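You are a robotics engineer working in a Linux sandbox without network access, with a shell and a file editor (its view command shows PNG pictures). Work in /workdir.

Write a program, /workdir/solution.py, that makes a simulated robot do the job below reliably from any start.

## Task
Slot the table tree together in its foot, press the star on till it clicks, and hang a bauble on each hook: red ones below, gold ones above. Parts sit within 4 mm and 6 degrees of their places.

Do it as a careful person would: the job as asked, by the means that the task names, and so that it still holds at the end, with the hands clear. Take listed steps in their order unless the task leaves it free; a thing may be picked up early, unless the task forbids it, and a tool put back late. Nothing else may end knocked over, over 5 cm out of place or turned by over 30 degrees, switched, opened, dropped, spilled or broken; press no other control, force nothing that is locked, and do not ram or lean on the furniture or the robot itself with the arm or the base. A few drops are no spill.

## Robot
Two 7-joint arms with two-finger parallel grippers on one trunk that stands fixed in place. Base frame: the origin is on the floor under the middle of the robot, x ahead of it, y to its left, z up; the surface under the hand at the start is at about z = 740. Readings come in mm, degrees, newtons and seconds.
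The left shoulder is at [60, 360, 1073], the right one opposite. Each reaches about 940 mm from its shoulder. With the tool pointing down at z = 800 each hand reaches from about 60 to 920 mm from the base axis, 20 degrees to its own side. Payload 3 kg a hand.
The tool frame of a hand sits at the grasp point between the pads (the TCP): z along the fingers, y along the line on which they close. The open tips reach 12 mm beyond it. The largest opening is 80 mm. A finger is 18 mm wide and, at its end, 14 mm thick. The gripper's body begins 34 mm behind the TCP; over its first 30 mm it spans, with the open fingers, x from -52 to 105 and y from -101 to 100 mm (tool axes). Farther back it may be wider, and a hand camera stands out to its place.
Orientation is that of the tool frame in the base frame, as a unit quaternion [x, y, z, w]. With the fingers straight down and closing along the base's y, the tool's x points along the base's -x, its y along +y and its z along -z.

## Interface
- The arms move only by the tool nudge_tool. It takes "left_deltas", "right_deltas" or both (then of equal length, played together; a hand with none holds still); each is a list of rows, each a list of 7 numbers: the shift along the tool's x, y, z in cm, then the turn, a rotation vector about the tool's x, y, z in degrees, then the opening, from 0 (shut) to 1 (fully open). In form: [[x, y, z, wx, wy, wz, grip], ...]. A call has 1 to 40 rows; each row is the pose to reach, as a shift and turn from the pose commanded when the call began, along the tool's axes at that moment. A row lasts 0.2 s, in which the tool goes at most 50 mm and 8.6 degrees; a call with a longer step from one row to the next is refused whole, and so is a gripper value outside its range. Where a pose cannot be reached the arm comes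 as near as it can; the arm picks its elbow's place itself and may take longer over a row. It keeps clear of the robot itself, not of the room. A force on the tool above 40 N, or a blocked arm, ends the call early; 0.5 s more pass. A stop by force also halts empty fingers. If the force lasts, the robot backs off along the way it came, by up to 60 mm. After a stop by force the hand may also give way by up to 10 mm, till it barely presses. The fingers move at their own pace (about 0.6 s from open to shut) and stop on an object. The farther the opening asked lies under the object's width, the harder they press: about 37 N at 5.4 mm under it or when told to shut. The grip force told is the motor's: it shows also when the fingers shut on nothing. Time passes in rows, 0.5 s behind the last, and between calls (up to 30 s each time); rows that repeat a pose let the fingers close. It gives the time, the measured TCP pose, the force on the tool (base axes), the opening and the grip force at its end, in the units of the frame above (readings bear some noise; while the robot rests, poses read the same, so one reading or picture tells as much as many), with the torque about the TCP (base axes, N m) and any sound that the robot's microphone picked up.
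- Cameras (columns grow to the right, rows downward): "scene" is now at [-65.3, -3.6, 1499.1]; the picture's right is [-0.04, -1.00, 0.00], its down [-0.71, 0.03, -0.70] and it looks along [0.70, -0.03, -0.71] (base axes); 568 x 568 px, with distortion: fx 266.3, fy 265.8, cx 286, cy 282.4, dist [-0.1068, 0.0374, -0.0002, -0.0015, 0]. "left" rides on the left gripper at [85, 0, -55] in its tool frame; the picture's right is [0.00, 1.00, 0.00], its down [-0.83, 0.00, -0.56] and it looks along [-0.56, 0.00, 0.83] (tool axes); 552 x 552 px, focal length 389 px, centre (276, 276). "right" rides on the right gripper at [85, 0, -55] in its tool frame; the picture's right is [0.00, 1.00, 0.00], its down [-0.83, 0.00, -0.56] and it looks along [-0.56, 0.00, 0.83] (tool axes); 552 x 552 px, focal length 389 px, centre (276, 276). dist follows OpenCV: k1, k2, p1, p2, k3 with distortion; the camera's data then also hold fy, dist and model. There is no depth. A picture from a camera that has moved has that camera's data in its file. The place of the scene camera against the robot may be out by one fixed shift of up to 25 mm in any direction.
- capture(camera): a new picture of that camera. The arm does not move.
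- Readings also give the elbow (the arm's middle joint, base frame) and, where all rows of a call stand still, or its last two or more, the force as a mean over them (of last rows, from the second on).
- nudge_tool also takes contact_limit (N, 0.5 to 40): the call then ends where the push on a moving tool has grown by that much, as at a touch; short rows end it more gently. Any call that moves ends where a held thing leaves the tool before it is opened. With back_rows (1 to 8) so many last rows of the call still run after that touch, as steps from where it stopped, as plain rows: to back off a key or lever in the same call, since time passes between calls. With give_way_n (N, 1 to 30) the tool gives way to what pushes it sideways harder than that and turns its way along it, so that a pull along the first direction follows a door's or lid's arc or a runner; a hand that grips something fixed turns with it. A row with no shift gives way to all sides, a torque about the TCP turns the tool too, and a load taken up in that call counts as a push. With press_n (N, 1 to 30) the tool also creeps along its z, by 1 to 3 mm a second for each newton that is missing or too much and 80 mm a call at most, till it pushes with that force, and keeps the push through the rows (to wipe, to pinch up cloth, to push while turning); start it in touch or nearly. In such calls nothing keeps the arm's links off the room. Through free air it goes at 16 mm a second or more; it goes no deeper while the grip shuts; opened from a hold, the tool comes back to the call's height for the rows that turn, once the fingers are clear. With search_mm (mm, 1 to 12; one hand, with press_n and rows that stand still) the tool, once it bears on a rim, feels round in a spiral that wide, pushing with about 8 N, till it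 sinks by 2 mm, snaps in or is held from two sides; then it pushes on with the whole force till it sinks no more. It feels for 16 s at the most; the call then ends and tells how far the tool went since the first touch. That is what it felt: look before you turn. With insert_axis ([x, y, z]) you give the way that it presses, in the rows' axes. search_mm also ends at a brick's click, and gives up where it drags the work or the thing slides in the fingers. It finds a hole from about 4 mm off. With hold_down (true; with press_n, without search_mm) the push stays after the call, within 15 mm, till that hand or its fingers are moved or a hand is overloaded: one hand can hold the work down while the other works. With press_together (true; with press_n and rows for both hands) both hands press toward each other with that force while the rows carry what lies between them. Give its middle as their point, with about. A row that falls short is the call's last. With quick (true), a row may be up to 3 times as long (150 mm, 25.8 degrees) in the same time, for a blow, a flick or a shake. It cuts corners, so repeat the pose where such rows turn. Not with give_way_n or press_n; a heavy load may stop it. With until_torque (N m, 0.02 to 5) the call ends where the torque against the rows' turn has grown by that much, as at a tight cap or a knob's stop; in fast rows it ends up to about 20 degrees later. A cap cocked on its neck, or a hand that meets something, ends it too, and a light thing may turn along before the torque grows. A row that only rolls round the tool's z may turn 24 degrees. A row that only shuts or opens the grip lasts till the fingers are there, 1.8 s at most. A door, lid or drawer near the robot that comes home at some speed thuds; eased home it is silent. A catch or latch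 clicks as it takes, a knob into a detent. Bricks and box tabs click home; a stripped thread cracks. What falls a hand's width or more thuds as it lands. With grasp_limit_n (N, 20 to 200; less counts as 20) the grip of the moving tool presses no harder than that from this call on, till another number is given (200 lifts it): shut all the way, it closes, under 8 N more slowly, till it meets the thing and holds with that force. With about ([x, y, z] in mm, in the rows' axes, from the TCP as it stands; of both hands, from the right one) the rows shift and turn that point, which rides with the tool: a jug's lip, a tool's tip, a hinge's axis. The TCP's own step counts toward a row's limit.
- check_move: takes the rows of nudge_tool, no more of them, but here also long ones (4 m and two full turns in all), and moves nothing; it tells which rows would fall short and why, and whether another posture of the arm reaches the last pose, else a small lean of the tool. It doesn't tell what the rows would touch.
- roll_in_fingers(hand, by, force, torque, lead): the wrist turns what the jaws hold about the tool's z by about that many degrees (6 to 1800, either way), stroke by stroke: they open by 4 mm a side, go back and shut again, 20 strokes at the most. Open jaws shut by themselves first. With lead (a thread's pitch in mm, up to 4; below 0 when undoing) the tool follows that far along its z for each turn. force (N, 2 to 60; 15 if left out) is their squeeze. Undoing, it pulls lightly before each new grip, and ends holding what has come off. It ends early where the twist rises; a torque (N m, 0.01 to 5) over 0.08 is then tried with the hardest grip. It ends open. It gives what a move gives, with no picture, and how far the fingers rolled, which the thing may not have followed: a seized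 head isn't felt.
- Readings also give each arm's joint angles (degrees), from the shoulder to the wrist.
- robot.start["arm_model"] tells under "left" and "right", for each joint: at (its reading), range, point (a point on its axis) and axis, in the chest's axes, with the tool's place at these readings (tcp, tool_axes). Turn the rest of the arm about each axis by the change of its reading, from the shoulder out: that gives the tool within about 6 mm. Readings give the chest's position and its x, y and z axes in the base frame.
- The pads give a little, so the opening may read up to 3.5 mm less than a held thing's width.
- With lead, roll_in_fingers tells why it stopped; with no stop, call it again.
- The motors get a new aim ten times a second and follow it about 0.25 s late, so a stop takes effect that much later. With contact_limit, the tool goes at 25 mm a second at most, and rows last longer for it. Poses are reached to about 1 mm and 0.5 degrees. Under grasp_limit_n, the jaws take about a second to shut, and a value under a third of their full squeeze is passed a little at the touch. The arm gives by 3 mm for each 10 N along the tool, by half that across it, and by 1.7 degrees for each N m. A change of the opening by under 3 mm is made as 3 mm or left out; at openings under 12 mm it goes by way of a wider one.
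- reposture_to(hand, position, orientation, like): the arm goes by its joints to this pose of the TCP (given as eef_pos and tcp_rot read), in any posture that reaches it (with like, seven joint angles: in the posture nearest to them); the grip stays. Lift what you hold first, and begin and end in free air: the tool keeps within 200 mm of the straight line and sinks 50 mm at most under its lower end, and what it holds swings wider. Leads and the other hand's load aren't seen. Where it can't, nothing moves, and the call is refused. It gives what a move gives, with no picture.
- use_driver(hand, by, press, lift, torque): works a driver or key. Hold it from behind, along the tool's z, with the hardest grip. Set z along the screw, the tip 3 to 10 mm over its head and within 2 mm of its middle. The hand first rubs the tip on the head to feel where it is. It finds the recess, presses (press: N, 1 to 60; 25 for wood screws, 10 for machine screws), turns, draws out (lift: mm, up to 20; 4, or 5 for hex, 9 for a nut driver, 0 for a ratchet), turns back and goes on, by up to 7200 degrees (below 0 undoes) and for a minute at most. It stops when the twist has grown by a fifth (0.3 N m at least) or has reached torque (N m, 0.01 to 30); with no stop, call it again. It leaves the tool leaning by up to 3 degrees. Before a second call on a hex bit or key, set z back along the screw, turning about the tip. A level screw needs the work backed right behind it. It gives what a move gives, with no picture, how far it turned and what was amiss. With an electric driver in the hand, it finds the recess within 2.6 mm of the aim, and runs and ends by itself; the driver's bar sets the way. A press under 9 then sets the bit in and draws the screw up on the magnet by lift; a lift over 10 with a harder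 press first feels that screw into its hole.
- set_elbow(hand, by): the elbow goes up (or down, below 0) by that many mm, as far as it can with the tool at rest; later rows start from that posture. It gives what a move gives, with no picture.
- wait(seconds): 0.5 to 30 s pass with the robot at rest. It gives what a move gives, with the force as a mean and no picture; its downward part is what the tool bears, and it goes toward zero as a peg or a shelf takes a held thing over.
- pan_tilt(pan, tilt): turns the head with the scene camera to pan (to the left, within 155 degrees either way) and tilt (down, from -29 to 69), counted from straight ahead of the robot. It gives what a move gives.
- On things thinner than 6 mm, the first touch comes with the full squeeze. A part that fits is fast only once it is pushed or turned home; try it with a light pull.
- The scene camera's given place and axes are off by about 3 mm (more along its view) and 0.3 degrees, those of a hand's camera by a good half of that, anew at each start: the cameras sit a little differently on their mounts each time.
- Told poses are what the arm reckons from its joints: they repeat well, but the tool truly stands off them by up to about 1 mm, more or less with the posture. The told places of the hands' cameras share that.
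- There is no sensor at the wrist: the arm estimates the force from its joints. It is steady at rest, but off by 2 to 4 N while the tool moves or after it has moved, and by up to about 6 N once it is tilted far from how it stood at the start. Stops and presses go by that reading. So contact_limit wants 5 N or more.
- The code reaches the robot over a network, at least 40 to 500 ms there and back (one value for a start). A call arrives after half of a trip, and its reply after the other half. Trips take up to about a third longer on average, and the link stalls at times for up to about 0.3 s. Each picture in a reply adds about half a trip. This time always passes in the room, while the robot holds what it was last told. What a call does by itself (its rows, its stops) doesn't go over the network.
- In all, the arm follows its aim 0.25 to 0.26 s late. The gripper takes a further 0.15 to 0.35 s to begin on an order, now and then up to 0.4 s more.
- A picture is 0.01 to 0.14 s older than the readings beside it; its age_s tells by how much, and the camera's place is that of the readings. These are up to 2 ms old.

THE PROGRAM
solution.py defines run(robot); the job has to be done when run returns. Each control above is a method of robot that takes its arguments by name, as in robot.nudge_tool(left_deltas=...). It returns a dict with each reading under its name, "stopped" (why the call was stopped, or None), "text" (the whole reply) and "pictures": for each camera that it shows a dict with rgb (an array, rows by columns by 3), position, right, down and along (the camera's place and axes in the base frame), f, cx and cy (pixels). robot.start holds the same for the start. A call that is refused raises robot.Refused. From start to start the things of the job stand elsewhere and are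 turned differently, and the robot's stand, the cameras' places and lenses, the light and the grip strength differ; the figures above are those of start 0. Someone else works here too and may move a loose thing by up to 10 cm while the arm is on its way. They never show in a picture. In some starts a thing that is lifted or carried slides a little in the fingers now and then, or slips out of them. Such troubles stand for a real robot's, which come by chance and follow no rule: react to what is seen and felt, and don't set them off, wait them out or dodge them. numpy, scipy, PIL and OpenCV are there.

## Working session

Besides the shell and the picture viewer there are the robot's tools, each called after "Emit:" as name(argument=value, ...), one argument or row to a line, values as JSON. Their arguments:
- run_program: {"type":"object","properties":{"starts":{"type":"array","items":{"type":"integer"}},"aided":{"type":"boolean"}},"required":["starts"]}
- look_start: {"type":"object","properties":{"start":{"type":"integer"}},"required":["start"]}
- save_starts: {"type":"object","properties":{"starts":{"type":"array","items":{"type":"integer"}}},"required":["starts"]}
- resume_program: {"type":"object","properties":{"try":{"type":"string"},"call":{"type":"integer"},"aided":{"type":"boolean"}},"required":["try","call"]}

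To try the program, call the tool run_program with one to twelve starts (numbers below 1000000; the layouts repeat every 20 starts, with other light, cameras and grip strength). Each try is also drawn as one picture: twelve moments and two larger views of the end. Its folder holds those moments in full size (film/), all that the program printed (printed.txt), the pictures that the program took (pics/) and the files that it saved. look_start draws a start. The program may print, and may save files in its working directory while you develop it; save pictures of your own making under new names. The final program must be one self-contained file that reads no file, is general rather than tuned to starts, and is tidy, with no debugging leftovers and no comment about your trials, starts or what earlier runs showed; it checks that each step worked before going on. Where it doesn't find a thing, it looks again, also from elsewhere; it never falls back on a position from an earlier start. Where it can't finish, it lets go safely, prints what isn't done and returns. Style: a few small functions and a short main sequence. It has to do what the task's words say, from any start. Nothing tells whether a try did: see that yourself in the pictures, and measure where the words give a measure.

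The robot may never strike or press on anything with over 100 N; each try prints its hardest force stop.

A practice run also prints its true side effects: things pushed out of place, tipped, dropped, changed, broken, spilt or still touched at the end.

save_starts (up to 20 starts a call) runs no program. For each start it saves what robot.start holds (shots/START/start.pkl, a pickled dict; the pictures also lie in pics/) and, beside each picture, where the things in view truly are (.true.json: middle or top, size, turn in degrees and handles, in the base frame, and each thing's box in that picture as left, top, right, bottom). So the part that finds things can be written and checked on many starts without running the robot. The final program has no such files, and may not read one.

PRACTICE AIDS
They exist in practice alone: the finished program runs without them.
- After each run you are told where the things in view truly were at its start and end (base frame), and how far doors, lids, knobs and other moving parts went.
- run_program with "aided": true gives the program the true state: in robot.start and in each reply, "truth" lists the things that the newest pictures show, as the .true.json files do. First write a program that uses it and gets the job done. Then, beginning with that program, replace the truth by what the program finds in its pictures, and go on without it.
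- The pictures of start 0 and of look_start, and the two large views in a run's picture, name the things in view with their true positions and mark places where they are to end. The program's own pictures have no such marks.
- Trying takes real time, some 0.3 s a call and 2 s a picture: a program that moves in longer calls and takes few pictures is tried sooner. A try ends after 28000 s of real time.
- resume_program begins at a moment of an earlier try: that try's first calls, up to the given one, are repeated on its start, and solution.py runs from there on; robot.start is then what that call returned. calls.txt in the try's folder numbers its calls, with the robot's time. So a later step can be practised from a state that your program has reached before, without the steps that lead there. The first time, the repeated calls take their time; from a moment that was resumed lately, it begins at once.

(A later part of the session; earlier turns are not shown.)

```bash
cd /workdir; cat src/a*.py src/b*.py
```

```text
"""Slots the table tree together, presses its star on and hangs its six baubles.

Lengths are in mm and angles in degrees. A pose is a 4 x 4 matrix in the base frame.
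"""
import copy
import itertools

import cv2
import numpy as np
from scipy.spatial import KDTree
from scipy.spatial.transform import Rotation

# ---------------------------------------------------------------- geometry

X, Y, Z = np.eye(3)
CORNERS = np.array(list(itertools.product((-1, 1), repeat=3)))


def unit(v):
    return v / np.linalg.norm(v, axis=-1, keepdims=True)


def heading(angle):
    return np.array([np.cos(np.radians(angle)), np.sin(np.radians(angle)), 0.0])


def bearing(v):
    return np.degrees(np.arctan2(v[1], v[0]))


def wrap(angle, period=360):
    return (angle + period / 2) % period - period / 2


def pose(place=(0, 0, 0), turn=(0, 0, 0)):
    """The pose with this place and this rotation vector."""
    T = np.eye(4)
    T[:3, :3] = Rotation.from_rotvec(np.radians(turn)).as_matrix()
    T[:3, 3] = place
    return T


def upright(place, yaw):
    return pose(place, yaw * Z)


def place_of(T):
    return T[:3, 3]


def yaw_of(T):
    return bearing(T[:3, 0])


def turn_of(T):
    return np.degrees(Rotation.from_matrix(T[:3, :3]).as_rotvec())


def tilt_of(T):
    return np.degrees(np.arccos(np.clip(T[2, 2], -1, 1)))


def inverse(T):
    return np.linalg.inv(T)


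def carry(T, points):
    return points @ T[:3, :3].T + T[:3, 3]


def shifted(T, by):
    return pose(by) @ T


def turned(T, angle, pivot):
    """This pose, turned about the upright through the pivot."""
    return upright(pivot, angle) @ shifted(T, -pivot)


def apart(A, B):
    """Distance and angle between two poses."""
    D = inverse(A) @ B
    return np.linalg.norm(place_of(D)), np.linalg.norm(turn_of(D))


def gap(a, b):
    """The least distance between two sets of points."""
    return KDTree(a).query(b)[0].min()


def between(start, ways, step, turn):
    """Poses from start through ways, at most step mm and turn degrees apart."""
    out = []
    for goal in ways:
        far, angle = apart(start, goal)
        D = inverse(start) @ goal
        n = int(max(1, np.ceil(far / step), np.ceil(angle / turn)))
        out += [start @ pose(place_of(D) * k / n, turn_of(D) * k / n) for k in range(1, n + 1)]
        start = goal
    return out


def tool(place, yaw, lean):
    """Tool pose that faces yaw with the camera behind, the fingers swung forward from straight down by lean."""
    return upright(place, yaw) @ pose(turn=(180 - lean) * Y)


# ---------------------------------------------------------------- the parts

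class Sheet:
    """An outline in the x-z plane with a thickness along y, told from its surroundings by a colour."""

    def __init__(self, loops, thickness, colour, spacing, face_only=False):
        self.loops = [np.insert(np.array(loop, float), 1, 0, axis=1) for loop in loops]
        self.half, self.colour, self.face_only = thickness / 2, colour, face_only
        points, along = [], []
        for loop in self.loops:
            for a, b in zip(loop, np.roll(loop, -1, axis=0)):
                n = max(1, int(np.linalg.norm(b - a) / spacing))
                points += [a + (b - a) * (k + 0.5) / n for k in range(n)]
                along += [unit(b - a)] * n
        self.points, self.along = np.array(points), np.array(along)
        self.outward = np.cross(Y, self.along)
        self.bulk = np.vstack([self.loops[0] + side * self.half * Y for side in (1, -1)])

    def edges(self, eye):
        """Points of the outline as seen from eye, with its direction and the way out of the colour."""
        side = np.full(len(self.points), np.sign(eye[1]))
        if not self.face_only:
            side[np.sum((eye - self.points) * self.outward, axis=1) > 0] *= -1
        points = self.points + np.outer(side * self.half, Y)
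        facing = np.abs(unit(eye - points)[:, 1]) > (0.12 if self.face_only else 0)
        return points[facing], self.along[facing], self.outward[facing]


class Ball:
    def __init__(self, radius, colour):
        self.radius, self.colour = radius, colour
        self.bulk = radius * unit(np.array([way for way in itertools.product((-1, 0, 1), repeat=3) if any(way)]))

    def edges(self, eye):
        sight, sine = unit(eye), self.radius / np.linalg.norm(eye)
        a = unit(np.cross(sight, [0.31, 0.17, 0.93]))
        b = np.cross(sight, a)
        angles = np.linspace(0, 2 * np.pi, 48, endpoint=False)[:, None]
        outward = a * np.cos(angles) + b * np.sin(angles)
        return self.radius * (sine * sight + np.sqrt(1 - sine ** 2) * outward), np.cross(sight, outward), outward


class Tube:
    """The lower end of an upright tube, seen from above or from the side."""

    def __init__(self, radius, height, colour):
        self.radius, self.height, self.colour = radius, height, colour
        self.bulk = CORNERS * (radius, radius, height) + height * Z

    def edges(self, eye):
        wide = np.degrees(np.arccos(self.radius / np.linalg.norm(eye[:2])))
        sides = [(heading(bearing(eye) + a), z) for a in (wide, -wide) for z in np.arange(1.5, self.height, 0.7)]
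        rim = [heading(bearing(eye) + a) for a in range(-50, 51, 10)]
        edges = [(self.radius * out + z * Z, Z, out) for out, z in sides]
        edges += [(self.radius * out, np.cross(Z, out), -Z) for out in rim]
        return map(np.array, zip(*edges))


def mirrored(right, left):
    return right + [(-x, z) for x, z in reversed(left)]


def circle(radius, n):
    return [tuple(radius * heading(360 * k / n)[:2]) for k in range(n)]


def hook(tip, z):
    return [(tip, z), (tip, z + 7), (tip - 3, z + 7), (tip - 3, z + 4), (tip - 11, z + 4), (tip - 11, z + 7)]


# A half's frame lies under the middle of its trunk, with x toward its hooks.
TRUNK, CROWN = [(20.5, 0), (22, 2), (22, 66)], [(18, 166), (34, 166), (7, 200)]
HOOKED = TRUNK + hook(83.5, 66) + [(57.8, 73), (26, 126)] + hook(69.5, 126) + [(42.75, 133)] + CROWN
PLAIN = TRUNK + [(62, 66), (26, 126), (48, 126)] + CROWN
TOP_SLOT, LOW_SLOT = [(4.8, 200), (2.8, 196), (2.8, 100)], [(2.8, 100), (2.8, 4), (4.8, 0)]
PEG = [(2.5, 200), (2.5, 211), (1.5, 212)]
FOUR = Sheet([mirrored(HOOKED + TOP_SLOT, HOOKED + TOP_SLOT)], 5, 'green', 3, True)
TWO = Sheet([mirrored(LOW_SLOT + HOOKED + PEG, LOW_SLOT + PLAIN + PEG)], 5, 'green', 3, True)
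NOTCH = {'red': np.array([76.5, 0, 70]), 'gold': np.array([62.5, 0, 130])}
TREE_TOP, PEG_TOP = 200, 212

# The rack's frame lies under its middle, level with the floor of its slots.
RACK_BLOCK = CORNERS * (105, 85, 12)
IN_RACK = {FOUR: pose((16, 40, 0)), TWO: pose((-16, -40, 0))}
IN_FOOT = {FOUR: pose(), TWO: pose(turn=-90 * Z)}

# The foot's frame lies in the middle of its cross, level with the floor of its slots.
FOOT_HALF, FOOT_DEPTH = 50, 15
FOOT_BLOCK = CORNERS * (FOOT_HALF, FOOT_HALF, FOOT_DEPTH)
CROSS = [(2.75, -22.5), (2.75, -2.75), (22.5, -2.75), (22.5, 2.75), (2.75, 2.75), (2.75, 22.5)]
FOOT_TOP = Sheet([mirrored([(50, -50), (50, 50)], [(50, -50), (50, 50)]), mirrored(CROSS, CROSS)[::-1]],
                 0, 'white', 2.5, True)

# The star's frame lies under its socket; a bauble's lies in its ball, with x along its ring's axis.
STAR_POINTS = [tuple((10.8 if k % 2 == 0 else 24) * heading(36 * k - 90)[:2] + (0, 34)) for k in range(10)]
STAR, SOCKET = Sheet([STAR_POINTS], 8, 'gold', 2), Tube(7, 11, 'gold')
STAR_SHADOW = Sheet([[(7, 0), (7, 18.9), *STAR_POINTS[1:], (-7, 18.9), (-7, 0)]], 8, 'gold', 3)
RING = Sheet([circle(10, 32), circle(7.5, 24)[::-1]], 3, 'gold', 3)
RING_HOLE, BALL_DROP, BALL_RADIUS = 7.5, 23.3, 12.8
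RING_PLACE = pose(BALL_DROP * Z, 90 * Z)
BALLS = {colour: Ball(BALL_RADIUS, colour) for colour in NOTCH}

# The board's frame lies in the middle of its top.
BOARD_BLOCK, SEAT_HEIGHT, STAR_SEAT = CORNERS * (95, 95, 8) - 8 * Z, 10, (0, 60, 0)
BOARD_PEG = CORNERS * (3, 3, 12) + STAR_SEAT
SEATS = {'red': np.array([(0, 0, 0), (60, -60, 0), (-60, -60, 0)]),
         'gold': np.array([(60, 0, 0), (-60, 0, 0), (0, -60, 0)])}

# A model is a list of shapes, each with its pose in the thing's frame.
FOOT_MODEL = [(FOOT_TOP, pose((0, 0, FOOT_DEPTH), 90 * X))]
STAR_MODEL = [(STAR, pose()), (SOCKET, pose())]
TABLE_Z = 740
RACK_Z, FOOT_Z, BOARD_Z = TABLE_Z + 4, TABLE_Z + 6, TABLE_Z + 16
BALL_Z = BOARD_Z + SEAT_HEIGHT


def model(*shapes):
    return [(shape, pose()) for shape in shapes]


def bulk_of(shapes, T):
    """Points round each shape of a thing at this pose."""
    return [carry(T @ local, shape.bulk) for shape, local in shapes]


def rim_of(half, T):
    """Points round each bit of the outline of a half at this pose."""
    return list(carry(T, half.points[:, None] + CORNERS * (1, 4, 0)))


def bauble_model(colour):
    return [(BALLS[colour], pose()), (RING, RING_PLACE)]


# ---------------------------------------------------------------- vision

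CONTRAST = {'green': 0.10, 'white': 0.10, 'gold': 0.08, 'red': 0.15}


class View:
    """A picture, its camera and a map for each colour of the parts."""

    def __init__(self, picture, mount=None):
        axes = Rotation.from_matrix(np.transpose([picture[k] for k in ('right', 'down', 'along')]))
        self.told = pose(picture['position'], np.degrees(axes.as_rotvec()))
        self.pose = self.told if mount is None else self.told @ mount
        self.focal = np.array([picture['f'], picture.get('fy', picture['f'])])
        self.centre = np.array([picture['cx'], picture['cy']]) - 0.5
        self.dist = np.array(picture.get('dist', np.zeros(5)), float)
        rgb = cv2.GaussianBlur(np.asarray(picture['rgb'], np.float32), (0, 0), 0.6)
        r, g, b = cv2.split(np.log(rgb + 8))
        self.maps = {'green': -rgb[..., 0] / 128, 'white': rgb[..., 2] / 128,
                     'red': r - g, 'gold': g - b - 0.6 * (r - g)}
        self.masks = {'green': (r - g < -0.13) & (g - b > 0.13),
                      'white': (np.abs(r - b) < 0.3) & (rgb[..., 2] > 60),
                      'red': r - g > 0.62, 'gold': (self.maps['gold'] > 0.39) & (r - g > -0.05)}
        self.tinged = dict(self.masks, green=(r - g < 0.1) & (g - b > 0.1))
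        self.blind = np.zeros(rgb.shape[:2], np.uint8)

    def project(self, points, camera=None):
        camera = self.pose if camera is None else camera
        p = (points - place_of(camera)) @ camera[:3, :3]
        x, y = np.moveaxis(p[..., :2] / np.maximum(p[..., 2:], 5), -1, 0)
        if self.dist.any():
            k1, k2, p1, p2, k3 = self.dist
            s = np.minimum(x * x + y * y, 3)
            g = 1 + s * (k1 + s * (k2 + s * k3))
            x, y = x * g + 2 * p1 * x * y + p2 * (s + 2 * x * x), y * g + p1 * (s + 2 * y * y) + 2 * p2 * x * y
        return np.stack([x, y], axis=-1) * self.focal + self.centre

    def at_height(self, pixel, z):
        """The point at height z that shows at this pixel."""
        xy = (np.array(pixel, float) - self.centre) / self.focal
        xy = cv2.undistortPoints(xy.reshape(1, 1, 2), np.eye(3), self.dist).ravel()
        ray = self.pose[:3, :3] @ np.append(xy, 1)
        return place_of(self.pose) + ray * (z - self.pose[2, 3]) / min(ray[2], -1e-3)

    def scale(self, point):
        """Pixels per mm at this point."""
        return self.focal[0] / max((point - place_of(self.pose)) @ self.pose[:3, 2], 20)

    def silhouette(self, sheet, T):
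        mask = np.zeros_like(self.blind)
        front, back = (self.project(carry(T, sheet.loops[0] + side * sheet.half * Y)) for side in (1, -1))
        for polygon in (front, back, (front + back) / 2):
            cv2.fillPoly(mask, [np.int32(polygon.round())], 1)
        return mask

    def hide(self, points):
        """Marks the convex hull of these points as covered."""
        cv2.fillPoly(self.blind, [cv2.convexHull(np.int32(self.project(points)))], 1)

    def hide_thing(self, shapes, T):
        for points in bulk_of(shapes, T):
            self.hide((points[:, None] + 2 * CORNERS).reshape(-1, 3))


def sample(image, pixels, border=0.0):
    pixels = np.float32(pixels)
    grid = pixels.reshape(len(pixels), -1, 2)
    values = cv2.remap(np.float32(image), grid[..., 0], grid[..., 1], cv2.INTER_LINEAR, borderValue=border)
    return values.reshape(pixels.shape[:-1])


def in_sight(view, points, covers):
    """Which points lie in the picture, free of the fingers, of the table and of the covering sheets."""
    pixels = view.project(points)
    free = sample(view.blind, pixels, 1.0) == 0
    free &= np.all((pixels > 3) & (pixels < np.array(view.blind.shape[::-1]) - 4), axis=1)
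    for sheet, T in covers:
        eye, y = carry(inverse(T), place_of(view.pose))[1], carry(inverse(T), points)[:, 1]
        behind = (y * eye < 0) | (np.abs(y) < 8) | (abs(eye) < 8)
        free &= ~(behind & (sample(cv2.dilate(view.silhouette(sheet, T), np.ones((7, 7))), pixels) > 0))
    return free


def trace(view, shapes, T, reach, covers, floor):
    """Looks for the model's edges within reach (mm) of where pose T puts them.

    Gives the model's points, the edge normals in the picture, and how far along these the edge lies (or NaN).
    """
    found = [(np.zeros((0, 3)), np.zeros((0, 2)), np.zeros(0))]
    for shape, local in shapes:
        S = T @ local
        points, along, outward = shape.edges(carry(inverse(S), place_of(view.pose)))
        if not len(points):
            continue
        keep = in_sight(view, carry(S, points), covers) & (carry(S, points)[:, 2] > floor)
        if not keep.any():
            continue
        points, along, outward = points[keep], along[keep], outward[keep]
        pixels = view.project(carry(S, points))
        tangent = unit(view.project(carry(S, points + 0.1 * along)) - pixels + 1e-9)
        normal = tangent[:, ::-1] * (1, -1)
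        normal *= np.sign(np.sum((view.project(carry(S, points + 0.1 * outward)) - pixels) * normal, 1))[:, None]
        span = np.ceil(max(reach * view.scale(place_of(S)), 2))
        steps = np.arange(-span - 2.5, span + 3, 0.5)
        line = pixels[:, None] + steps[:, None] * normal[:, None]
        values = sum(sample(view.maps[shape.colour], line + k * tangent[:, None], np.nan) for k in (-1, 0, 1)) / 3
        drop = np.nan_to_num(values[:, :-4] - values[:, 4:])
        inside = sum(sample(view.tinged[shape.colour], line[:, 3:-3] - k * normal[:, None]) for k in (1, 2, 3)) > 0.4
        steps, peak = steps[3:-3], drop[:, 1:-1]
        good = (peak >= drop[:, :-2]) & (peak > drop[:, 2:]) & (peak > CONTRAST[shape.colour]) & inside
        rows, best = np.arange(len(peak)), np.argmax(good * peak / (1 + (steps / span) ** 2), axis=1)
        a, b, c = (drop[rows, best + k] for k in range(3))
        offset = steps[best] + 0.25 * (a - c) / np.minimum(a - 2 * b + c, -1e-9)
        found.append((carry(local, points), normal,
                      np.where(good[rows, best], np.sum(pixels * normal, axis=1) + offset, np.nan)))
    return [np.concatenate(column) for column in zip(*found)]


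def fit(views, shapes, guess, spread, reach, covers=(), floor=TABLE_Z, mount_spread=(0,) * 6):
    """Refines a pose on the edges in the views. Spreads tell how far each of its six parts may be off.

    Gives the pose, the share of the edges in sight that agree with it, and the mount of the views' camera.
    Blur moves all edges in or out alike, which the last of the unknowns takes up.
    """
    spread, x = np.array([*spread, *mount_spread, 0.5], float), np.zeros(13)
    free = np.flatnonzero(spread)
    cameras = [view.pose for view in views]

    def poses(x):
        v = x * spread
        return guess @ pose(v[:3], v[3:6]), pose(v[6:9], v[9:12])

    def misses(x):
        T, mount = poses(x)
        each = [np.sum(view.project(carry(T, points), camera @ mount) * normal, axis=1) - edge
                for view, camera, (points, normal, edge) in zip(views, cameras, traces)]
        return np.concatenate(each) + x[12] * spread[12]

    for share in (1, 0.7, 0.4, 0.2, 0.1):
        traces = [trace(view, shapes, poses(x)[0], reach * share, covers, floor) for view in views]
        softness = max(0.5, 0.3 * reach * share * views[0].scale(place_of(guess)))
        for _ in range(4):
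            miss = misses(x)
            seen = np.isfinite(miss)
            slope = np.array([(misses(x + 1e-3 * np.eye(13)[k]) - miss)[seen] * 1e3 for k in free])
            weighted = slope / (1 + (miss[seen] / softness) ** 2) ** 2
            x[free] -= np.linalg.solve(weighted @ slope.T + np.eye(len(free)), weighted @ miss[seen] + x[free])
        for view, camera in zip(views, cameras):
            view.pose = camera @ poses(x)[1]
    agree = np.abs(misses(x)) < max(1.2, 0.7 * views[-1].scale(place_of(guess)))
    return poses(x)[0], agree.sum() / max(len(agree), 25), inverse(views[0].told) @ views[0].pose


def blobs(view, colour, z):
    """Patches of a colour near the robot: their place if they lie at height z, and their area in square mm."""
    _, _, stats, centres = cv2.connectedComponentsWithStats(np.uint8(view.masks[colour]) & (1 - view.blind))
    found = [(view.at_height(centre, z), area) for centre, area in zip(centres[1:], stats[1:, 4]) if area >= 5]
    return [(p, area / view.scale(p) ** 2) for p, area in found if 200 < p[0] and np.hypot(*p[:2]) < 1150]


def level_grid(z, cell):
    return np.stack(np.meshgrid(np.arange(250, 1100, cell), np.arange(-550, 550, cell), z), axis=-1)[:, :, 0]


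def spot_balls(view, colour):
    """Rough centres of the balls of this colour that lie about on the table."""
    grid = level_grid(BALL_Z, 2)
    disc = cv2.getStructuringElement(cv2.MORPH_ELLIPSE, (15, 15))
    filled = cv2.filter2D(sample(view.masks[colour] > view.blind, view.project(grid)), -1, disc / disc.sum())
    filled = cv2.GaussianBlur(filled, (0, 0), 1.5)
    return list(grid[(filled > 0.44) & (filled == cv2.dilate(filled, disc))])


def spot_foot(view):
    """Rough pose of the foot, a white square with a dark cross, and how well it matches."""
    cell = 2.5
    grid = level_grid(FOOT_Z + FOOT_DEPTH, cell)
    pixels = view.project(grid)
    seen = sample(1 - view.blind, pixels) > 0.99
    light = sample(view.maps['white'], pixels) * seen
    white = sample(view.masks['white'], pixels) * seen
    plan = np.stack(np.meshgrid(*[np.arange(-32, 33) * cell] * 2, 0), axis=-1)[:, :, 0]
    best = (0, None)
    for yaw in range(0, 90, 5):
        far, near = (f(np.abs(carry(upright((0, 0, 0), -yaw), plan)[..., :2]), axis=-1) for f in (np.max, np.min))
        square = cv2.GaussianBlur(np.float32(far < FOOT_HALF), (0, 0), 1)
        cross = cv2.GaussianBlur(np.float32((far < 22.5) & (near < 2.75)), (0, 0), 1)[20:-20, 20:-20]
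        score = cv2.matchTemplate(light, -cross, cv2.TM_CCOEFF_NORMED)[20:-20, 20:-20].clip(0)
        score *= cv2.matchTemplate(light + 0.5 * white, square, cv2.TM_CCOEFF_NORMED).clip(0)
        row, column = np.unravel_index(np.argmax(score), score.shape)
        if score[row, column] > best[0]:
            best = (score[row, column], upright(grid[row + 32, column + 32] - FOOT_DEPTH * Z, yaw))
    return best[1], best[0]


def spot_sheets(view, seats, z, middle):
    """Rough poses of upright sheets that stand in these seats at height z, from their colour: the likeliest first."""
    colour = next(iter(seats)).colour
    mask = np.uint8(view.masks[colour]) & (1 - view.blind)

    def overlap(x, y, yaw):
        drawn = sum(view.silhouette(sheet, upright((x, y, z), yaw) @ seat) for sheet, seat in seats.items()) > 0
        left, top, width, height = cv2.boundingRect(np.uint8(drawn))
        rim = max(width, height) // 8
        box = np.s_[max(top - rim, 0):top + height + rim, max(left - rim, 0):left + width + rim]
        both, either = drawn[box] & mask[box], (drawn[box] | mask[box]) > view.blind[box]
        return np.count_nonzero(both) / (np.count_nonzero(either) + 50)

    def climb(at):
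        score, at = overlap(*at), np.array(at)
        for step in (1, 0.5, 0.25, 0.1):
            moves = step * np.vstack([np.eye(3), -np.eye(3)]) * (middle / 6, middle / 6, 16)
            while (best := max((overlap(*(at + move)), tuple(at + move)) for move in moves))[0] > score:
                score, at = best[0], np.array(best[1])
        return score, tuple(at)

    patches = sorted(blobs(view, colour, z + middle), key=lambda blob: -blob[1])[:4]
    seeds = [(*(p + middle / 3 * move)[:2], yaw) for p, _ in patches for yaw in range(0, 360, 20)
             for move in (0 * X, X, -X, Y, -Y)]
    found = sorted(map(climb, sorted(seeds, key=lambda seed: -overlap(*seed))[:8]), reverse=True)
    return [upright((x, y, z), yaw) for score, (x, y, yaw) in found if score > 0.45]


def guess_poses(views, sheet, local, places, wander):
    """Poses of a thing that lies anyhow at one of these places, from the colour of its sheet: the likeliest first.

    The sheet has the pose local in the thing's frame. Random poses climb to where its outline parts the colours best.
    """
    random, every = np.random.default_rng(0), len(sheet.points) // 60 + 1
    size = np.linalg.norm(carry(local, sheet.points), axis=-1).max()

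    def contrast(turns, places, share):
        blur, depth = share * size / 12, max(1, share * np.ptp(sheet.points[:, 2]) / 30)
        probes = [carry(local, (sheet.points + out * depth * sheet.outward)[::every]) for out in (-1.2, 2)]
        points = np.einsum('nij,kpj->nkpi', turns.as_matrix(), probes) + places[:, None, None]
        total = 0.1 * np.minimum(points[:, 0, :, 2].min(axis=1) - TABLE_Z + 2, 0) / blur
        for view in views:
            pixels = view.project(points)
            soft = sample(cv2.GaussianBlur(np.float32(view.masks[sheet.colour]), (0, 0),
                                           blur * view.scale(places[0])), pixels)
            total += np.mean((soft[:, 0] - soft[:, 1]) * (sample(view.blind, pixels[:, 0], 1.0) == 0), axis=1)
        return total

    turns = Rotation.from_quat(random.normal(size=(3000, 4)))
    places = random.choice(places, 3000) + wander * random.normal(size=(3000, 3))
    for share, kept in zip(np.geomspace(1, 0.15, 12), np.geomspace(120, 8, 12).astype(int)):
        parents = np.argsort(-contrast(turns, places, share))[:kept].repeat(16)
        stir = share * random.normal(size=(2, len(parents), 3)) * (np.arange(len(parents)) % 16 > 0)[:, None]
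        turns, places = Rotation.from_rotvec(0.15 * stir[0]) * turns[parents], places[parents] + wander * stir[1]
        best = contrast(turns, places, share).reshape(kept, 16).argmax(axis=1) + 16 * np.arange(kept)
        turns, places = turns[best], places[best]
    return [pose(place, np.degrees(turn)) for place, turn in zip(places, turns.as_rotvec())]
```

```bash
cd /workdir; cat src/c*.py src/d*.py
```

```text
# ---------------------------------------------------------------- the arms

CLEAR_Z, LOW_Z, ELBOW_OUT = TABLE_Z + 290, TABLE_Z + 130, 1275
PLAIN_POSTURE = [0, 0, 0, 115, 0, 65, 10]
CAMERA_TILT = 34.3
CAMERA = pose((85, 0, -55), -CAMERA_TILT * Y) @ pose(turn=90 * Z)

# The way to the wall behind the table, and how far the hand may go that way at each height, past reels and a shelf.
WALL, WALL_LIMIT = heading(-44), ((1055, 1095, 1320, 1390), (750, 645, 645, 500))


def filled(*boxes):
    """Points all through these boxes, each given by opposite corners."""
    return np.array([point for low, high in boxes for point in itertools.product(
        *(np.linspace(a, b, 2 + (b - a) // 12) for a, b in zip(low, high)))])


# The gripper's body, its camera, the box across from that, and the wrist; then a finger of the shut hand.
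HAND = filled(((-21, -102, -100), (21, 102, -34)), ((21, -15, -85), (105, 15, -48)),
              ((-52, -12, -80), (-21, 12, -46)), ((-42, -42, -272), (42, 42, -100)))
FINGER = filled(((-9, 0, -15), (9, 14, 12)), ((-9, 0, -34), (9, 30, -15)))


def fingers(T, opening):
    return [carry(T, (FINGER + opening / 2 * Y) * (1, side, 1)) for side in (1, -1)]


def whole_hand(T):
    return np.vstack([carry(T, HAND), *fingers(T, 50)])


class Relief:
    """A map of heights over the table, made of the hulls of these sets of points."""

    def __init__(self, things):
        heights = np.full((700, 700), TABLE_Z, np.float32)
        for points in sorted(things, key=lambda points: points[:, 2].max()):
            cv2.fillConvexPoly(heights, cv2.convexHull(self.cells(points)), points[:, 2].max())
        self.heights = cv2.dilate(heights, np.ones((3, 3)))

    @staticmethod
    def cells(points):
        return np.int32(points[:, :2] / 2 + (0.5, 350.5)).clip(0, 699)

    def over(self, points):
        """How high these points are over the map."""
        columns, rows = self.cells(points).T
        return points[:, 2] - self.heights[rows, columns]

    def below(self, points):
        return self.over(points).min()

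    def room(self, T, opening):
        """The room under the hand at this pose, less 3 mm for all but the fingers."""
        return min(self.below(carry(T, HAND)) - 3, *map(self.below, fingers(T, opening)))


class Trouble(Exception):
    """A step did not work."""


def require(condition, message):
    if not condition:
        raise Trouble(message)


class Arm:
    """One arm with its hand camera. While it carries a thing, held is that thing's pose in the tool's frame."""

    def __init__(self, robot, side, relief):
        self.robot, self.side, self.relief = robot, side, relief
        sign = 1 if side == 'left' else -1
        self.shoulder, self.middle_yaw = np.array([60, 360 * sign, 1073]), -75 * sign
        self.rest = tool((370, 60 + 370 * sign, 1050), 0, 10)
        self.unbent = tool((490, 20 * sign, 1080), -20 * sign, 0)
        self.mount, self.opening, self.heard = pose(), 80, ''
        self.held = self.load = self.source = None
        self.read(robot.start)

    def read(self, reply):
        turn = Rotation.from_quat(reply[self.side + '_tcp_rot']).as_rotvec()
        self.pose = pose(reply[self.side + '_eef_pos'], np.degrees(turn))
        self.width, self.joints = reply[self.side + '_gripper_width'], reply[self.side + '_joint angles']
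        self.elbow_z = reply[self.side + '_elbow'][2]
        self.heard += ''.join(line for line in reply['text'].splitlines() if line.startswith('heard'))
        if self.width < 1.5:
            self.held = None
        return reply.get('stopped')

    def rows(self, poses):
        steps = [inverse(self.pose) @ T for T in poses]
        return {self.side + '_deltas': [[*(place_of(D) / 10).tolist(), *turn_of(D).tolist(), self.opening / 80]
                                        for D in steps]}

    def push(self, *ways, step=40, turn=8, stay=0, **options):
        """Goes through these poses, or as far as it gets. Tells why it was stopped, if it was."""
        poses = between(self.pose, ways, step, turn) + [ways[-1]] * stay
        for first in range(0, len(poses), 40):
            batch = poses[first:first + 40]
            stopped = self.read(self.robot.nudge_tool(**self.rows(batch), **options))
            if stopped or apart(self.pose, batch[-1])[0] > 5:
                return stopped

    def move(self, *ways, leeway=4, **options):
        """Goes through these poses in free air, to within leeway mm of the last and half as many degrees."""
        stopped = self.push(*ways, **options)
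        if not stopped and 0.75 * leeway < apart(self.pose, ways[-1])[0] < 2 * leeway + 20:
            stopped = self.push(ways[-1], stay=1)
        far, angle = apart(self.pose, ways[-1])
        require(not stopped, stopped)
        require(max(far, 2 * angle) < leeway, f'the {self.side} hand fell short by {far:.0f} mm, {angle:.0f} degrees')

    def jaws(self, opening):
        self.opening = opening
        self.push(self.pose, stay=3)

    def slack(self, T):
        """By how many mm this tool pose lies within the arm's stretch."""
        x, y, z = carry(inverse(T), self.shoulder) + 207 * Z
        return 719 - np.hypot(z, np.hypot(x, y) - 88)

    def roll(self, T):
        """How far this tool pose is turned from the middle of the wrist's range."""
        return wrap(bearing(T[:3, 1]) - 90 - self.middle_yaw)

    def facing(self, T):
        return bearing(place_of(T) - self.shoulder)

    def cargo(self):
        """Points round the held thing, in the tool's frame."""
        return np.zeros((1, 3)) if self.held is None else np.vstack(bulk_of(self.load, self.held))

    def wall_gap(self, T):
        points = carry(T, np.vstack([HAND, self.cargo()]))
        return np.min(np.interp(points[:, 2], *WALL_LIMIT) - points @ WALL)

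    def off_wall(self, T):
        return shifted(T, min(self.wall_gap(T), 0) * WALL)

    def within_reach(self, T):
        """This pose, shifted till the arm is neither stretched nor folded right up, and off the wall."""
        while self.slack(T) < 15:
            T = shifted(T, 5 * unit(self.shoulder - place_of(T)))
        while self.slack(T) > 485:
            T = shifted(T, 5 * heading(self.facing(T)))
        return self.off_wall(T)

    def route(self, goal, height=None):
        """Poses that lead to the goal clear of the wall, by way of this height or of one that clears the tree."""
        height = height or max(CLEAR_Z, FOOT_Z + PEG_TOP + 10 + np.linalg.norm(self.cargo(), axis=1).max())
        a, b = (self.within_reach(shifted(T, (height - T[2, 3]) * Z)) if T[2, 3] < height else T
                for T in (self.pose, goal))
        middle = tool((place_of(a) + place_of(b)) / 2, self.middle_yaw + (self.roll(a) + self.roll(b)) / 2, 0)
        level = between(a, [middle, b] if abs(self.roll(a) - self.roll(b)) > 140 else [b], 38, 7.5)
        return list(map(self.off_wall, between(self.pose, [a, *map(self.within_reach, level[:-1]), b, goal], 44, 8)))

    def can_follow(self, poses):
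        poses = poses[::-1][::len(poses) // 40 + 1][::-1]
        return 'every row is in reach' in self.robot.check_move(**self.rows(poses))['text']

    def can_reach(self, *ways):
        return (min(min(self.slack(T) - 8, self.wall_gap(T)) for T in ways) > 0
                and self.can_follow(self.route(ways[0]) + list(ways[1:])))

    def go_toward(self, goal):
        """Goes to this pose, or at least to its place."""
        path = self.route(goal)
        if not self.can_follow(path):
            path = self.route(shifted(self.pose, place_of(goal) - place_of(self.pose)))
        stopped = self.push(*path)
        require(not stopped, stopped)

    def parked(self):
        return apart(self.pose, self.rest)[0] < 10

    def park(self):
        if not self.parked():
            self.go_toward(self.rest)

    def shift_elbow(self, by=400):
        self.read(self.robot.set_elbow(hand=self.side, by=by))

    def untwist(self):
        """Regains the plain posture far from the wall, with the elbow over the shoulder, where that takes no swing."""
        self.go_toward(self.unbent)
        for _ in range(5):
            self.shift_elbow()
            self.shift_elbow()
            try:
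                stopped = self.read(self.robot.reposture_to(
                    hand=self.side, position=place_of(self.unbent).tolist(), like=PLAIN_POSTURE,
                    orientation=Rotation.from_matrix(self.unbent[:3, :3]).as_quat().tolist()))
                return require(not stopped, stopped)
            except self.robot.Refused:
                sixth_axis = heading(90 - self.joints[6])
                self.push(self.pose @ pose(turn=20 * sixth_axis), stay=1)
        raise Trouble(f'the {self.side} arm does not untwist')

    def travel(self, goal, height=None, then=(), **options):
        """Goes to a pose by way of this height, in a posture from which it can go on through further poses."""
        if not self.can_follow([*self.route(goal, height), *then]):
            self.untwist()
        self.move(*self.route(goal, height), stay=1, **options)

    def look(self, at_load=False):
        """A view of the hand camera with the fingers hidden, and the held thing too unless that is looked at."""
        view = View(self.robot.capture(camera=self.side)['pictures'][self.side], self.mount)
        for points in fingers(self.pose, self.width):
            view.hide((points[:, None] + 2 * CORNERS).reshape(-1, 3))
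        if self.held is not None and not at_load:
            view.hide_thing(self.load, self.pose @ self.held)
        return view

    def look_at(self, target, distance, yaw, dip, height=None):
        """A view of the target from this distance or more, facing yaw and looking down by dip, past the load."""
        T, relief = tool((0, 0, 0), yaw, 90 - CAMERA_TILT - dip), self.relief()
        self.opening, sight = (80, Z) if self.held is None else (0, unit(Z + 0.3 * X))
        goals = [self.within_reach(shifted(T, target - carry(T @ CAMERA, (distance + more) * sight)))
                 for more in range(0, 241, 20)]
        self.travel(next((T for T in goals if relief.room(T, 80) > 15), goals[-1]), height, leeway=40)
        if abs(self.joints[1]) > 20 and abs(self.joints[2]) > 60:
            self.shift_elbow()
        return self.look()

    def peek(self, T):
        """A pose short of this tool pose, from which the camera sees past the fingers."""
        aside = 20 * np.sign(wrap(self.facing(T) - self.middle_yaw) - self.roll(T))
        return self.within_reach(turned(T @ pose(-60 * Z), aside, place_of(T)))

    def fits(self, relief, T, opening):
        """Whether the hand gets at this pose from above, clear of the wall and of the things in the relief."""
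        return (relief.room(T, opening) > 0 and self.wall_gap(T) > 0 and 8 < self.slack(T) < 490
                and relief.room(self.peek(T), opening) > 5)

    def ease_wrist(self, T):
        """Swings the elbow out if the fingers point outward at a pose near by, so that the wrist can turn over."""
        if T[:3, 2] @ heading(self.facing(T)) > 0.4 and self.slack(T) > 200 and self.elbow_z > ELBOW_OUT + 20:
            self.shift_elbow(ELBOW_OUT - self.elbow_z)

    def take(self, thing, shapes, grasp, opening, width, height=None, then=(), entry=35 * Z):
        """Makes sure from close by that a thing is at this pose, comes in from the entry and shuts the fingers."""
        goal, self.opening = thing @ grasp, opening
        self.ease_wrist(goal)
        self.travel(self.peek(goal), height, [shifted(goal, entry), goal, *then], leeway=40)
        seen, share, _ = fit([self.look()], shapes, thing, (0.3, 0.3, 0.3, 0, 0, 0), 4)
        require(share > 0.15 and apart(seen, thing)[0] < 4, 'it is no longer where it was seen')
        self.move(shifted(goal, entry), step=12)
        self.shut_on(thing, shapes, grasp, width)

    def shut_on(self, thing, shapes, grasp, width):
        goal, opening = thing @ grasp, self.opening
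        self.push(goal, step=5, stay=1, contact_limit=10)
        require(apart(self.pose, goal)[0] < 4, 'something is in the way of the hand')
        self.jaws(0)
        if not width - 3.5 < self.width < width + 1.5:
            self.let_go(opening)
            raise Trouble('the grasp missed')
        self.held, self.load, self.source = inverse(self.pose) @ thing, shapes, thing

    def lift(self):
        self.move(shifted(self.pose, 20 * Z), self.within_reach(shifted(self.pose, 60 * Z)), step=15, leeway=20)

    def let_go(self, opening, away=None):
        self.jaws(opening)
        self.held = None
        self.move(self.pose @ pose(-45 * Z) if away is None else shifted(self.pose, away), step=15)

    def set_down(self, thing):
        """Lowers the held thing till it is at this pose or touches, and lets it go."""
        T, relief = thing @ inverse(self.held), self.relief()
        room = min(min(relief.room(way, self.width), relief.below(carry(way, self.cargo())))
                   for way in self.route(shifted(T, 40 * Z), LOW_Z))
        self.travel(shifted(T, 40 * Z), LOW_Z if room > 8 else None, [T], step=25)
        self.push(shifted(T, -1.5 * Z), step=2, contact_limit=6)
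        self.let_go(min(self.width + 16, 80))

    def put_back(self):
        if self.held is not None:
            self.set_down(self.source)


# ---------------------------------------------------------------- finding things

SWEEP = [np.array([x, y, TABLE_Z]) for x, y in ((720, 30), (820, 230), (520, -160), (600, 200), (660, -220))]


def seek(arm, spot, near, name, height=None):
    """Looks for a thing where it is expected, then all over the table. Gives what was spotted and the view."""
    for target, distance, by in [(p, 350, height) for p in near] + [(p, 480, None) for p in SWEEP]:
        view = arm.look_at(target, distance, arm.facing(pose(target)), 55, by)
        found = spot(view)
        if found is not None:
            return found, view
    raise Trouble(f'the {name} is nowhere to be seen')


def sharpen_foot(view):
    foot, score = spot_foot(view)
    if score > 0.2:
        foot, share, _ = fit([view], FOOT_MODEL, foot, (8, 8, 0, 0, 0, 5), 8)
        if share > 0.6:
            return foot


def find_foot(arm, near):
    """The foot's pose from views all round it, which also tell how the hand camera sits on its mount."""
    foot, view = seek(arm, sharpen_foot, near, 'foot')
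    views = [view] + [arm.look_at(place_of(foot), distance, arm.facing(foot) + turn, dip)
                      for distance, turn, dip in ((320, -40, 60), (380, 0, 38), (320, 40, 60))]
    foot, share, mount = fit(views, FOOT_MODEL, foot, (5, 5, 1, 0, 0, 3), 8, mount_spread=(2, 2, 2, 0.3, 0.3, 0.3))
    require(share > 0.8, 'the views of the foot do not agree')
    arm.mount = mount
    return foot


def fit_halves(views, poses):
    """Refines the poses of halves that may cover each other. Gives them with the share of their edges found."""
    poses, shares = dict(poses), {}
    for half in list(poses) * len(poses):
        covers = [(other, T) for other, T in poses.items() if other is not half]
        poses[half], shares[half], _ = fit(views, model(half), poses[half], (5, 5, 3, 3, 1, 3), 8, covers, FOOT_Z + 18)
    return poses, min(shares.values())


def side_views(arm, base):
    return [arm.look_at(carry(base, 100 * Z), 340, arm.facing(base) + aside, 35) for aside in (30, -30)]


def find_in_rack(arm, seats, near, foot):
    """Poses of halves that stand together in these seats, away from the foot."""
    def spot(view):
        return next((T for T in spot_sheets(view, seats, RACK_Z, 105) if apart(T, foot)[0] > 70), None)

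    holder, view = seek(arm, spot, [p + 60 * Z for p in near], 'tree half')
    views = [view] + side_views(arm, holder)
    guesses = [T for T in map(spot, views) if T is not None and apart(T, holder)[0] < 60]
    tried = [fit_halves(views, {half: T @ pose(turn=turn * Z) @ seat for half, seat in seats.items()})
             for T in guesses for turn in (0, 180)]
    poses, share = max(tried, key=lambda fitted: fitted[1])
    require(share > 0.45, 'the tree halves do not show clearly')
    return poses


def spot_tree(view, tree):
    """Rough poses of the halves in the foot, after a move from these poses."""
    base = tree[FOUR]
    seats = {half: inverse(base) @ T for half, T in tree.items()}
    for T in spot_sheets(view, seats, FOOT_Z, 105):
        if apart(T, base)[0] < 130:
            moved = upright(place_of(T), yaw_of(base) + wrap(yaw_of(T) - yaw_of(base), 180 / len(tree)))
            return {half: moved @ seat for half, seat in seats.items()}


def find_tree(arm, tree):
    """Poses of the halves that stand in the foot, given their last known ones."""
    def home(poses):
        return all(abs(T[2, 3] - FOOT_Z) < 3.5 and tilt_of(T) < 4 for T in poses.values())

    poses, share = fit_halves(side_views(arm, tree[FOUR]), tree)
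    if share < 0.55 or not home(poses):
        tree, view = seek(arm, lambda view: spot_tree(view, tree), [carry(tree[FOUR], 60 * Z)], 'tree')
        poses, share = fit_halves([view] + side_views(arm, tree[FOUR]), tree)
    require(share > 0.4, 'the tree does not show clearly')
    require(home(poses), 'a half is not home')
    return poses


def two_views(arm, target, distance, height=None):
    return [arm.look_at(target, distance, arm.facing(pose(target)) + aside, 52, height) for aside in (-28, 28)]


def spot_anyhow(views, shapes, sheet, middle, places):
    """The best pose of a thing with its middle near one of these places, flat if in doubt, and its share of edges."""
    centred = [(shape, pose(-middle * Z) @ local) for shape, local in shapes]
    poses = guess_poses(views, sheet, pose(-middle * Z), places, middle / 6)
    for kept in (3, 2, 2, 1):
        tried = [fit(views, centred, T, (3, 3, 3, 6, 6, 6), 2 + middle / 20) for T in poses]
        best, shares, _ = zip(*sorted(tried, key=lambda fitted: -fitted[1])[:kept])
        poses = [T @ pose(turn=turn) for T in best for turn in (0 * Z, 180 * Z, *12 * np.eye(3), *-12 * np.eye(3))]
    flat = best[0] @ pose(turn=wrap(bearing(best[0][2]) - 90, 180) * Z)
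    flat, share, _ = fit(views, centred, flat, (3, 3, 3, 6, 6, 0), 2 + middle / 20)
    return (flat if share > 0.8 * shares[0] and abs(flat[2, 1]) > 0.9 else best[0]) @ pose(-middle * Z), shares[0]


def find_anyhow(arm, name, shapes, sheet, middle, near, hide):
    """The pose of a thing that may have fallen anyhow. Hide marks in a view what else has its colour."""
    def spot(view):
        hide(view)
        patches = [view.project(p) for p, area in blobs(view, sheet.colour, BOARD_Z) if area > 300]
        rays = [[view.at_height(pixel, z) for z in (TABLE_Z + 5, BOARD_Z + 5, BOARD_Z + middle)] for pixel in patches]
        if not rays:
            return None
        places = max(rays, key=lambda places: spot_anyhow([view], shapes, sheet, middle, places)[1])
        views = two_views(arm, np.mean(places, axis=0), 120 + 2.7 * middle)
        for other in views:
            hide(other)
        T, share = spot_anyhow([view] + views, shapes, sheet, middle, places)
        return T if share > 0.42 else None

    return seek(arm, spot, near, name)[0]


def find_half(arm, half, others, near):
    def hide(view):
        for other, T in fit_halves([view], others)[0].items():
            view.blind |= cv2.dilate(view.silhouette(other, T), np.ones((9, 9)))

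    return find_anyhow(arm, 'tree half', model(half), half, 100, near, hide)


def find_star(arm, seats):
    """The star's pose: in one of these seats, or wherever else it has got to."""
    for seat in seats:
        star, share, _ = fit(two_views(arm, carry(seat, 30 * Z), 200), STAR_MODEL, seat, (4, 4, 1, 1, 1, 6), 5)
        if share > (0.55 if tilt_of(seat) < 45 else 0.3):
            return star
    near = [place_of(seats[0])]
    return find_anyhow(arm, 'star', STAR_MODEL, STAR_SHADOW, 30, near, lambda view: spot_baubles([view], []))


def spot_baubles(views, hanging):
    """The baubles that lie about in these views, each as its colour and its pose, apart from the hanging ones."""
    def distinct(a, b):
        return np.linalg.norm(a - b) > 15 and all(
            np.linalg.norm(view.project(a) - view.project(b)) > 7 * view.scale(a) for view in views)

    for view, (colour, T) in itertools.product(views, hanging):
        view.hide_thing(bauble_model(colour), T)
    balls = []
    for colour in NOTCH:
        tried = [fit(views, model(BALLS[colour]), pose(centre), (4, 4, 8, 0, 0, 0), 8)
                 for view in views for centre in spot_balls(view, colour)]
        for ball, share, _ in sorted(tried, key=lambda fitted: -fitted[1]):
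            centre = place_of(ball)
            if share > 0.45 and abs(centre[2] - BALL_Z) < 20 and all(distinct(centre, place_of(T)) for _, T in balls):
                balls.append((colour, ball))
    for view, (colour, ball) in itertools.product(views, balls):
        if colour == 'gold':
            view.hide(carry(ball, 1.1 * BALLS[colour].edges(place_of(view.pose) - place_of(ball))[0]))
    rings = [(colour, guess_poses(views, *bauble_model(colour)[1], [place_of(ball)], 0)[0]) for colour, ball in balls]
    return [(colour, fit(views, bauble_model(colour)[1:], T, (0.3, 0.3, 0.3, 4, 4, 6), 2.5)[0]) for colour, T in rings]


def place_board(baubles):
    """The pose of the board that has the most of these baubles in its seats."""
    def misfit(T):
        return sum(np.linalg.norm(carry(T, SEATS[colour] + SEAT_HEIGHT * Z) - place_of(ball), axis=1).min().clip(0, 20)
                   for colour, ball in baubles)

    return min((upright((*ball[:2, 3], BOARD_Z), yaw) for _, ball in baubles for yaw in range(360)), key=misfit)


def find_board(arm, near):
    """The board's pose and the baubles on it."""
    def spot(view):
        centres = spot_balls(view, 'red') + spot_balls(view, 'gold')
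        return np.median(centres, axis=0) if len(centres) > 3 else None

    middle, _ = seek(arm, spot, near, 'bauble board')
    baubles = spot_baubles(two_views(arm, middle, 320), [])
    require(len(baubles) > 3, 'the baubles do not show clearly')
    return place_board(baubles), baubles


# ---------------------------------------------------------------- standing up what has fallen

DISC = np.array([radius * heading(angle) for radius in (10, 25, 40) for angle in range(0, 360, 20)])
FINGERTIP_SIDES = [(0, 9), (180, 9), (90, 14), (-90, 14)]


def edge_grasps(relief, thing, height, width):
    """Grasps across a lying sheet, on its edges at this height, with the fingertips just clear of what it lies on."""
    grasps = []
    for side, lean in itertools.product((90, -90), range(-135, 136, 5)):
        T = thing @ tool(height * Z, side, lean) @ pose(-5 * Z)
        low = min(map(relief.below, fingers(T, width + 16)))
        if low > -9:
            grasps.append(inverse(thing) @ shifted(T, max(0.5 - low, 0) * Z))
    return sorted(grasps, key=lambda grasp: (thing @ grasp)[2, 2])


def push_aside(job, relief, bulk):
    """Pushes a thing that is hemmed in a little way into the open, with the shut fingertips."""
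    def crowding(way):
        around = middle * (1, 1, 0) + 30 * heading(way) + (points[:, 2].min() + 6) * Z + DISC
        return np.mean(relief.over(around) < 0) - 0.15 * heading(way) @ unit(inland - middle)

    arm, middle, points = job.right, bulk[0].mean(axis=0), np.vstack(bulk)
    inland = place_of(job.foot) + 165 * heading(148)
    ways = sorted(range(0, 360, 15), key=crowding)
    for way, aside, (turn, reach) in itertools.product(ways, (0, 7, -7), FINGERTIP_SIDES):
        behind, line = np.max((middle - points) @ heading(way)), middle + aside * heading(way + 90)
        start, there, end = (tool(line + (ahead - reach) * heading(way), way + turn, 0)
                             for ahead in (-behind - 4, 0, 14))
        rise = 1.5 - min(relief.room(start, 0), relief.room(there, 0))
        start, end = shifted(start, rise * Z), shifted(end, rise * Z)
        if rise < 18 and arm.fits(relief, start, 0) and arm.can_reach(start, end):
            arm.opening = 0
            arm.travel(shifted(start, 50 * Z), then=[start, end])
            if not arm.push(start, step=5, stay=1, contact_limit=8):
                arm.push(end, step=2, contact_limit=8)
            return arm.move(shifted(arm.pose, 50 * Z), step=15)
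    raise Trouble('the hand has no room to pick it up')


def stand_up(job, relief, thing, shapes, width, plans):
    """Sets a fallen thing down anew, and tells about where. A plan is a grasp, its opening and the poses to go to."""
    arm = job.right
    for grasp, opening, goals in plans:
        if not arm.fits(relief, thing @ grasp, opening):
            continue
        goals = sorted((T for T in goals if arm.fits(relief, T @ grasp, width + 16)),
                       key=lambda T: abs(arm.roll(T @ grasp)) - arm.slack(T @ grasp) / 10)
        for goal in goals[:6] if goals and arm.can_reach(thing @ grasp) else []:
            if arm.can_reach(goal @ grasp):
                arm.take(thing, shapes, inverse(thing) @ shifted(thing @ grasp, -1.5 * Z), opening, width)
                arm.lift()
                arm.set_down(goal)
                return goal
    push_aside(job, relief, bulk_of(shapes, thing))
    return thing
```

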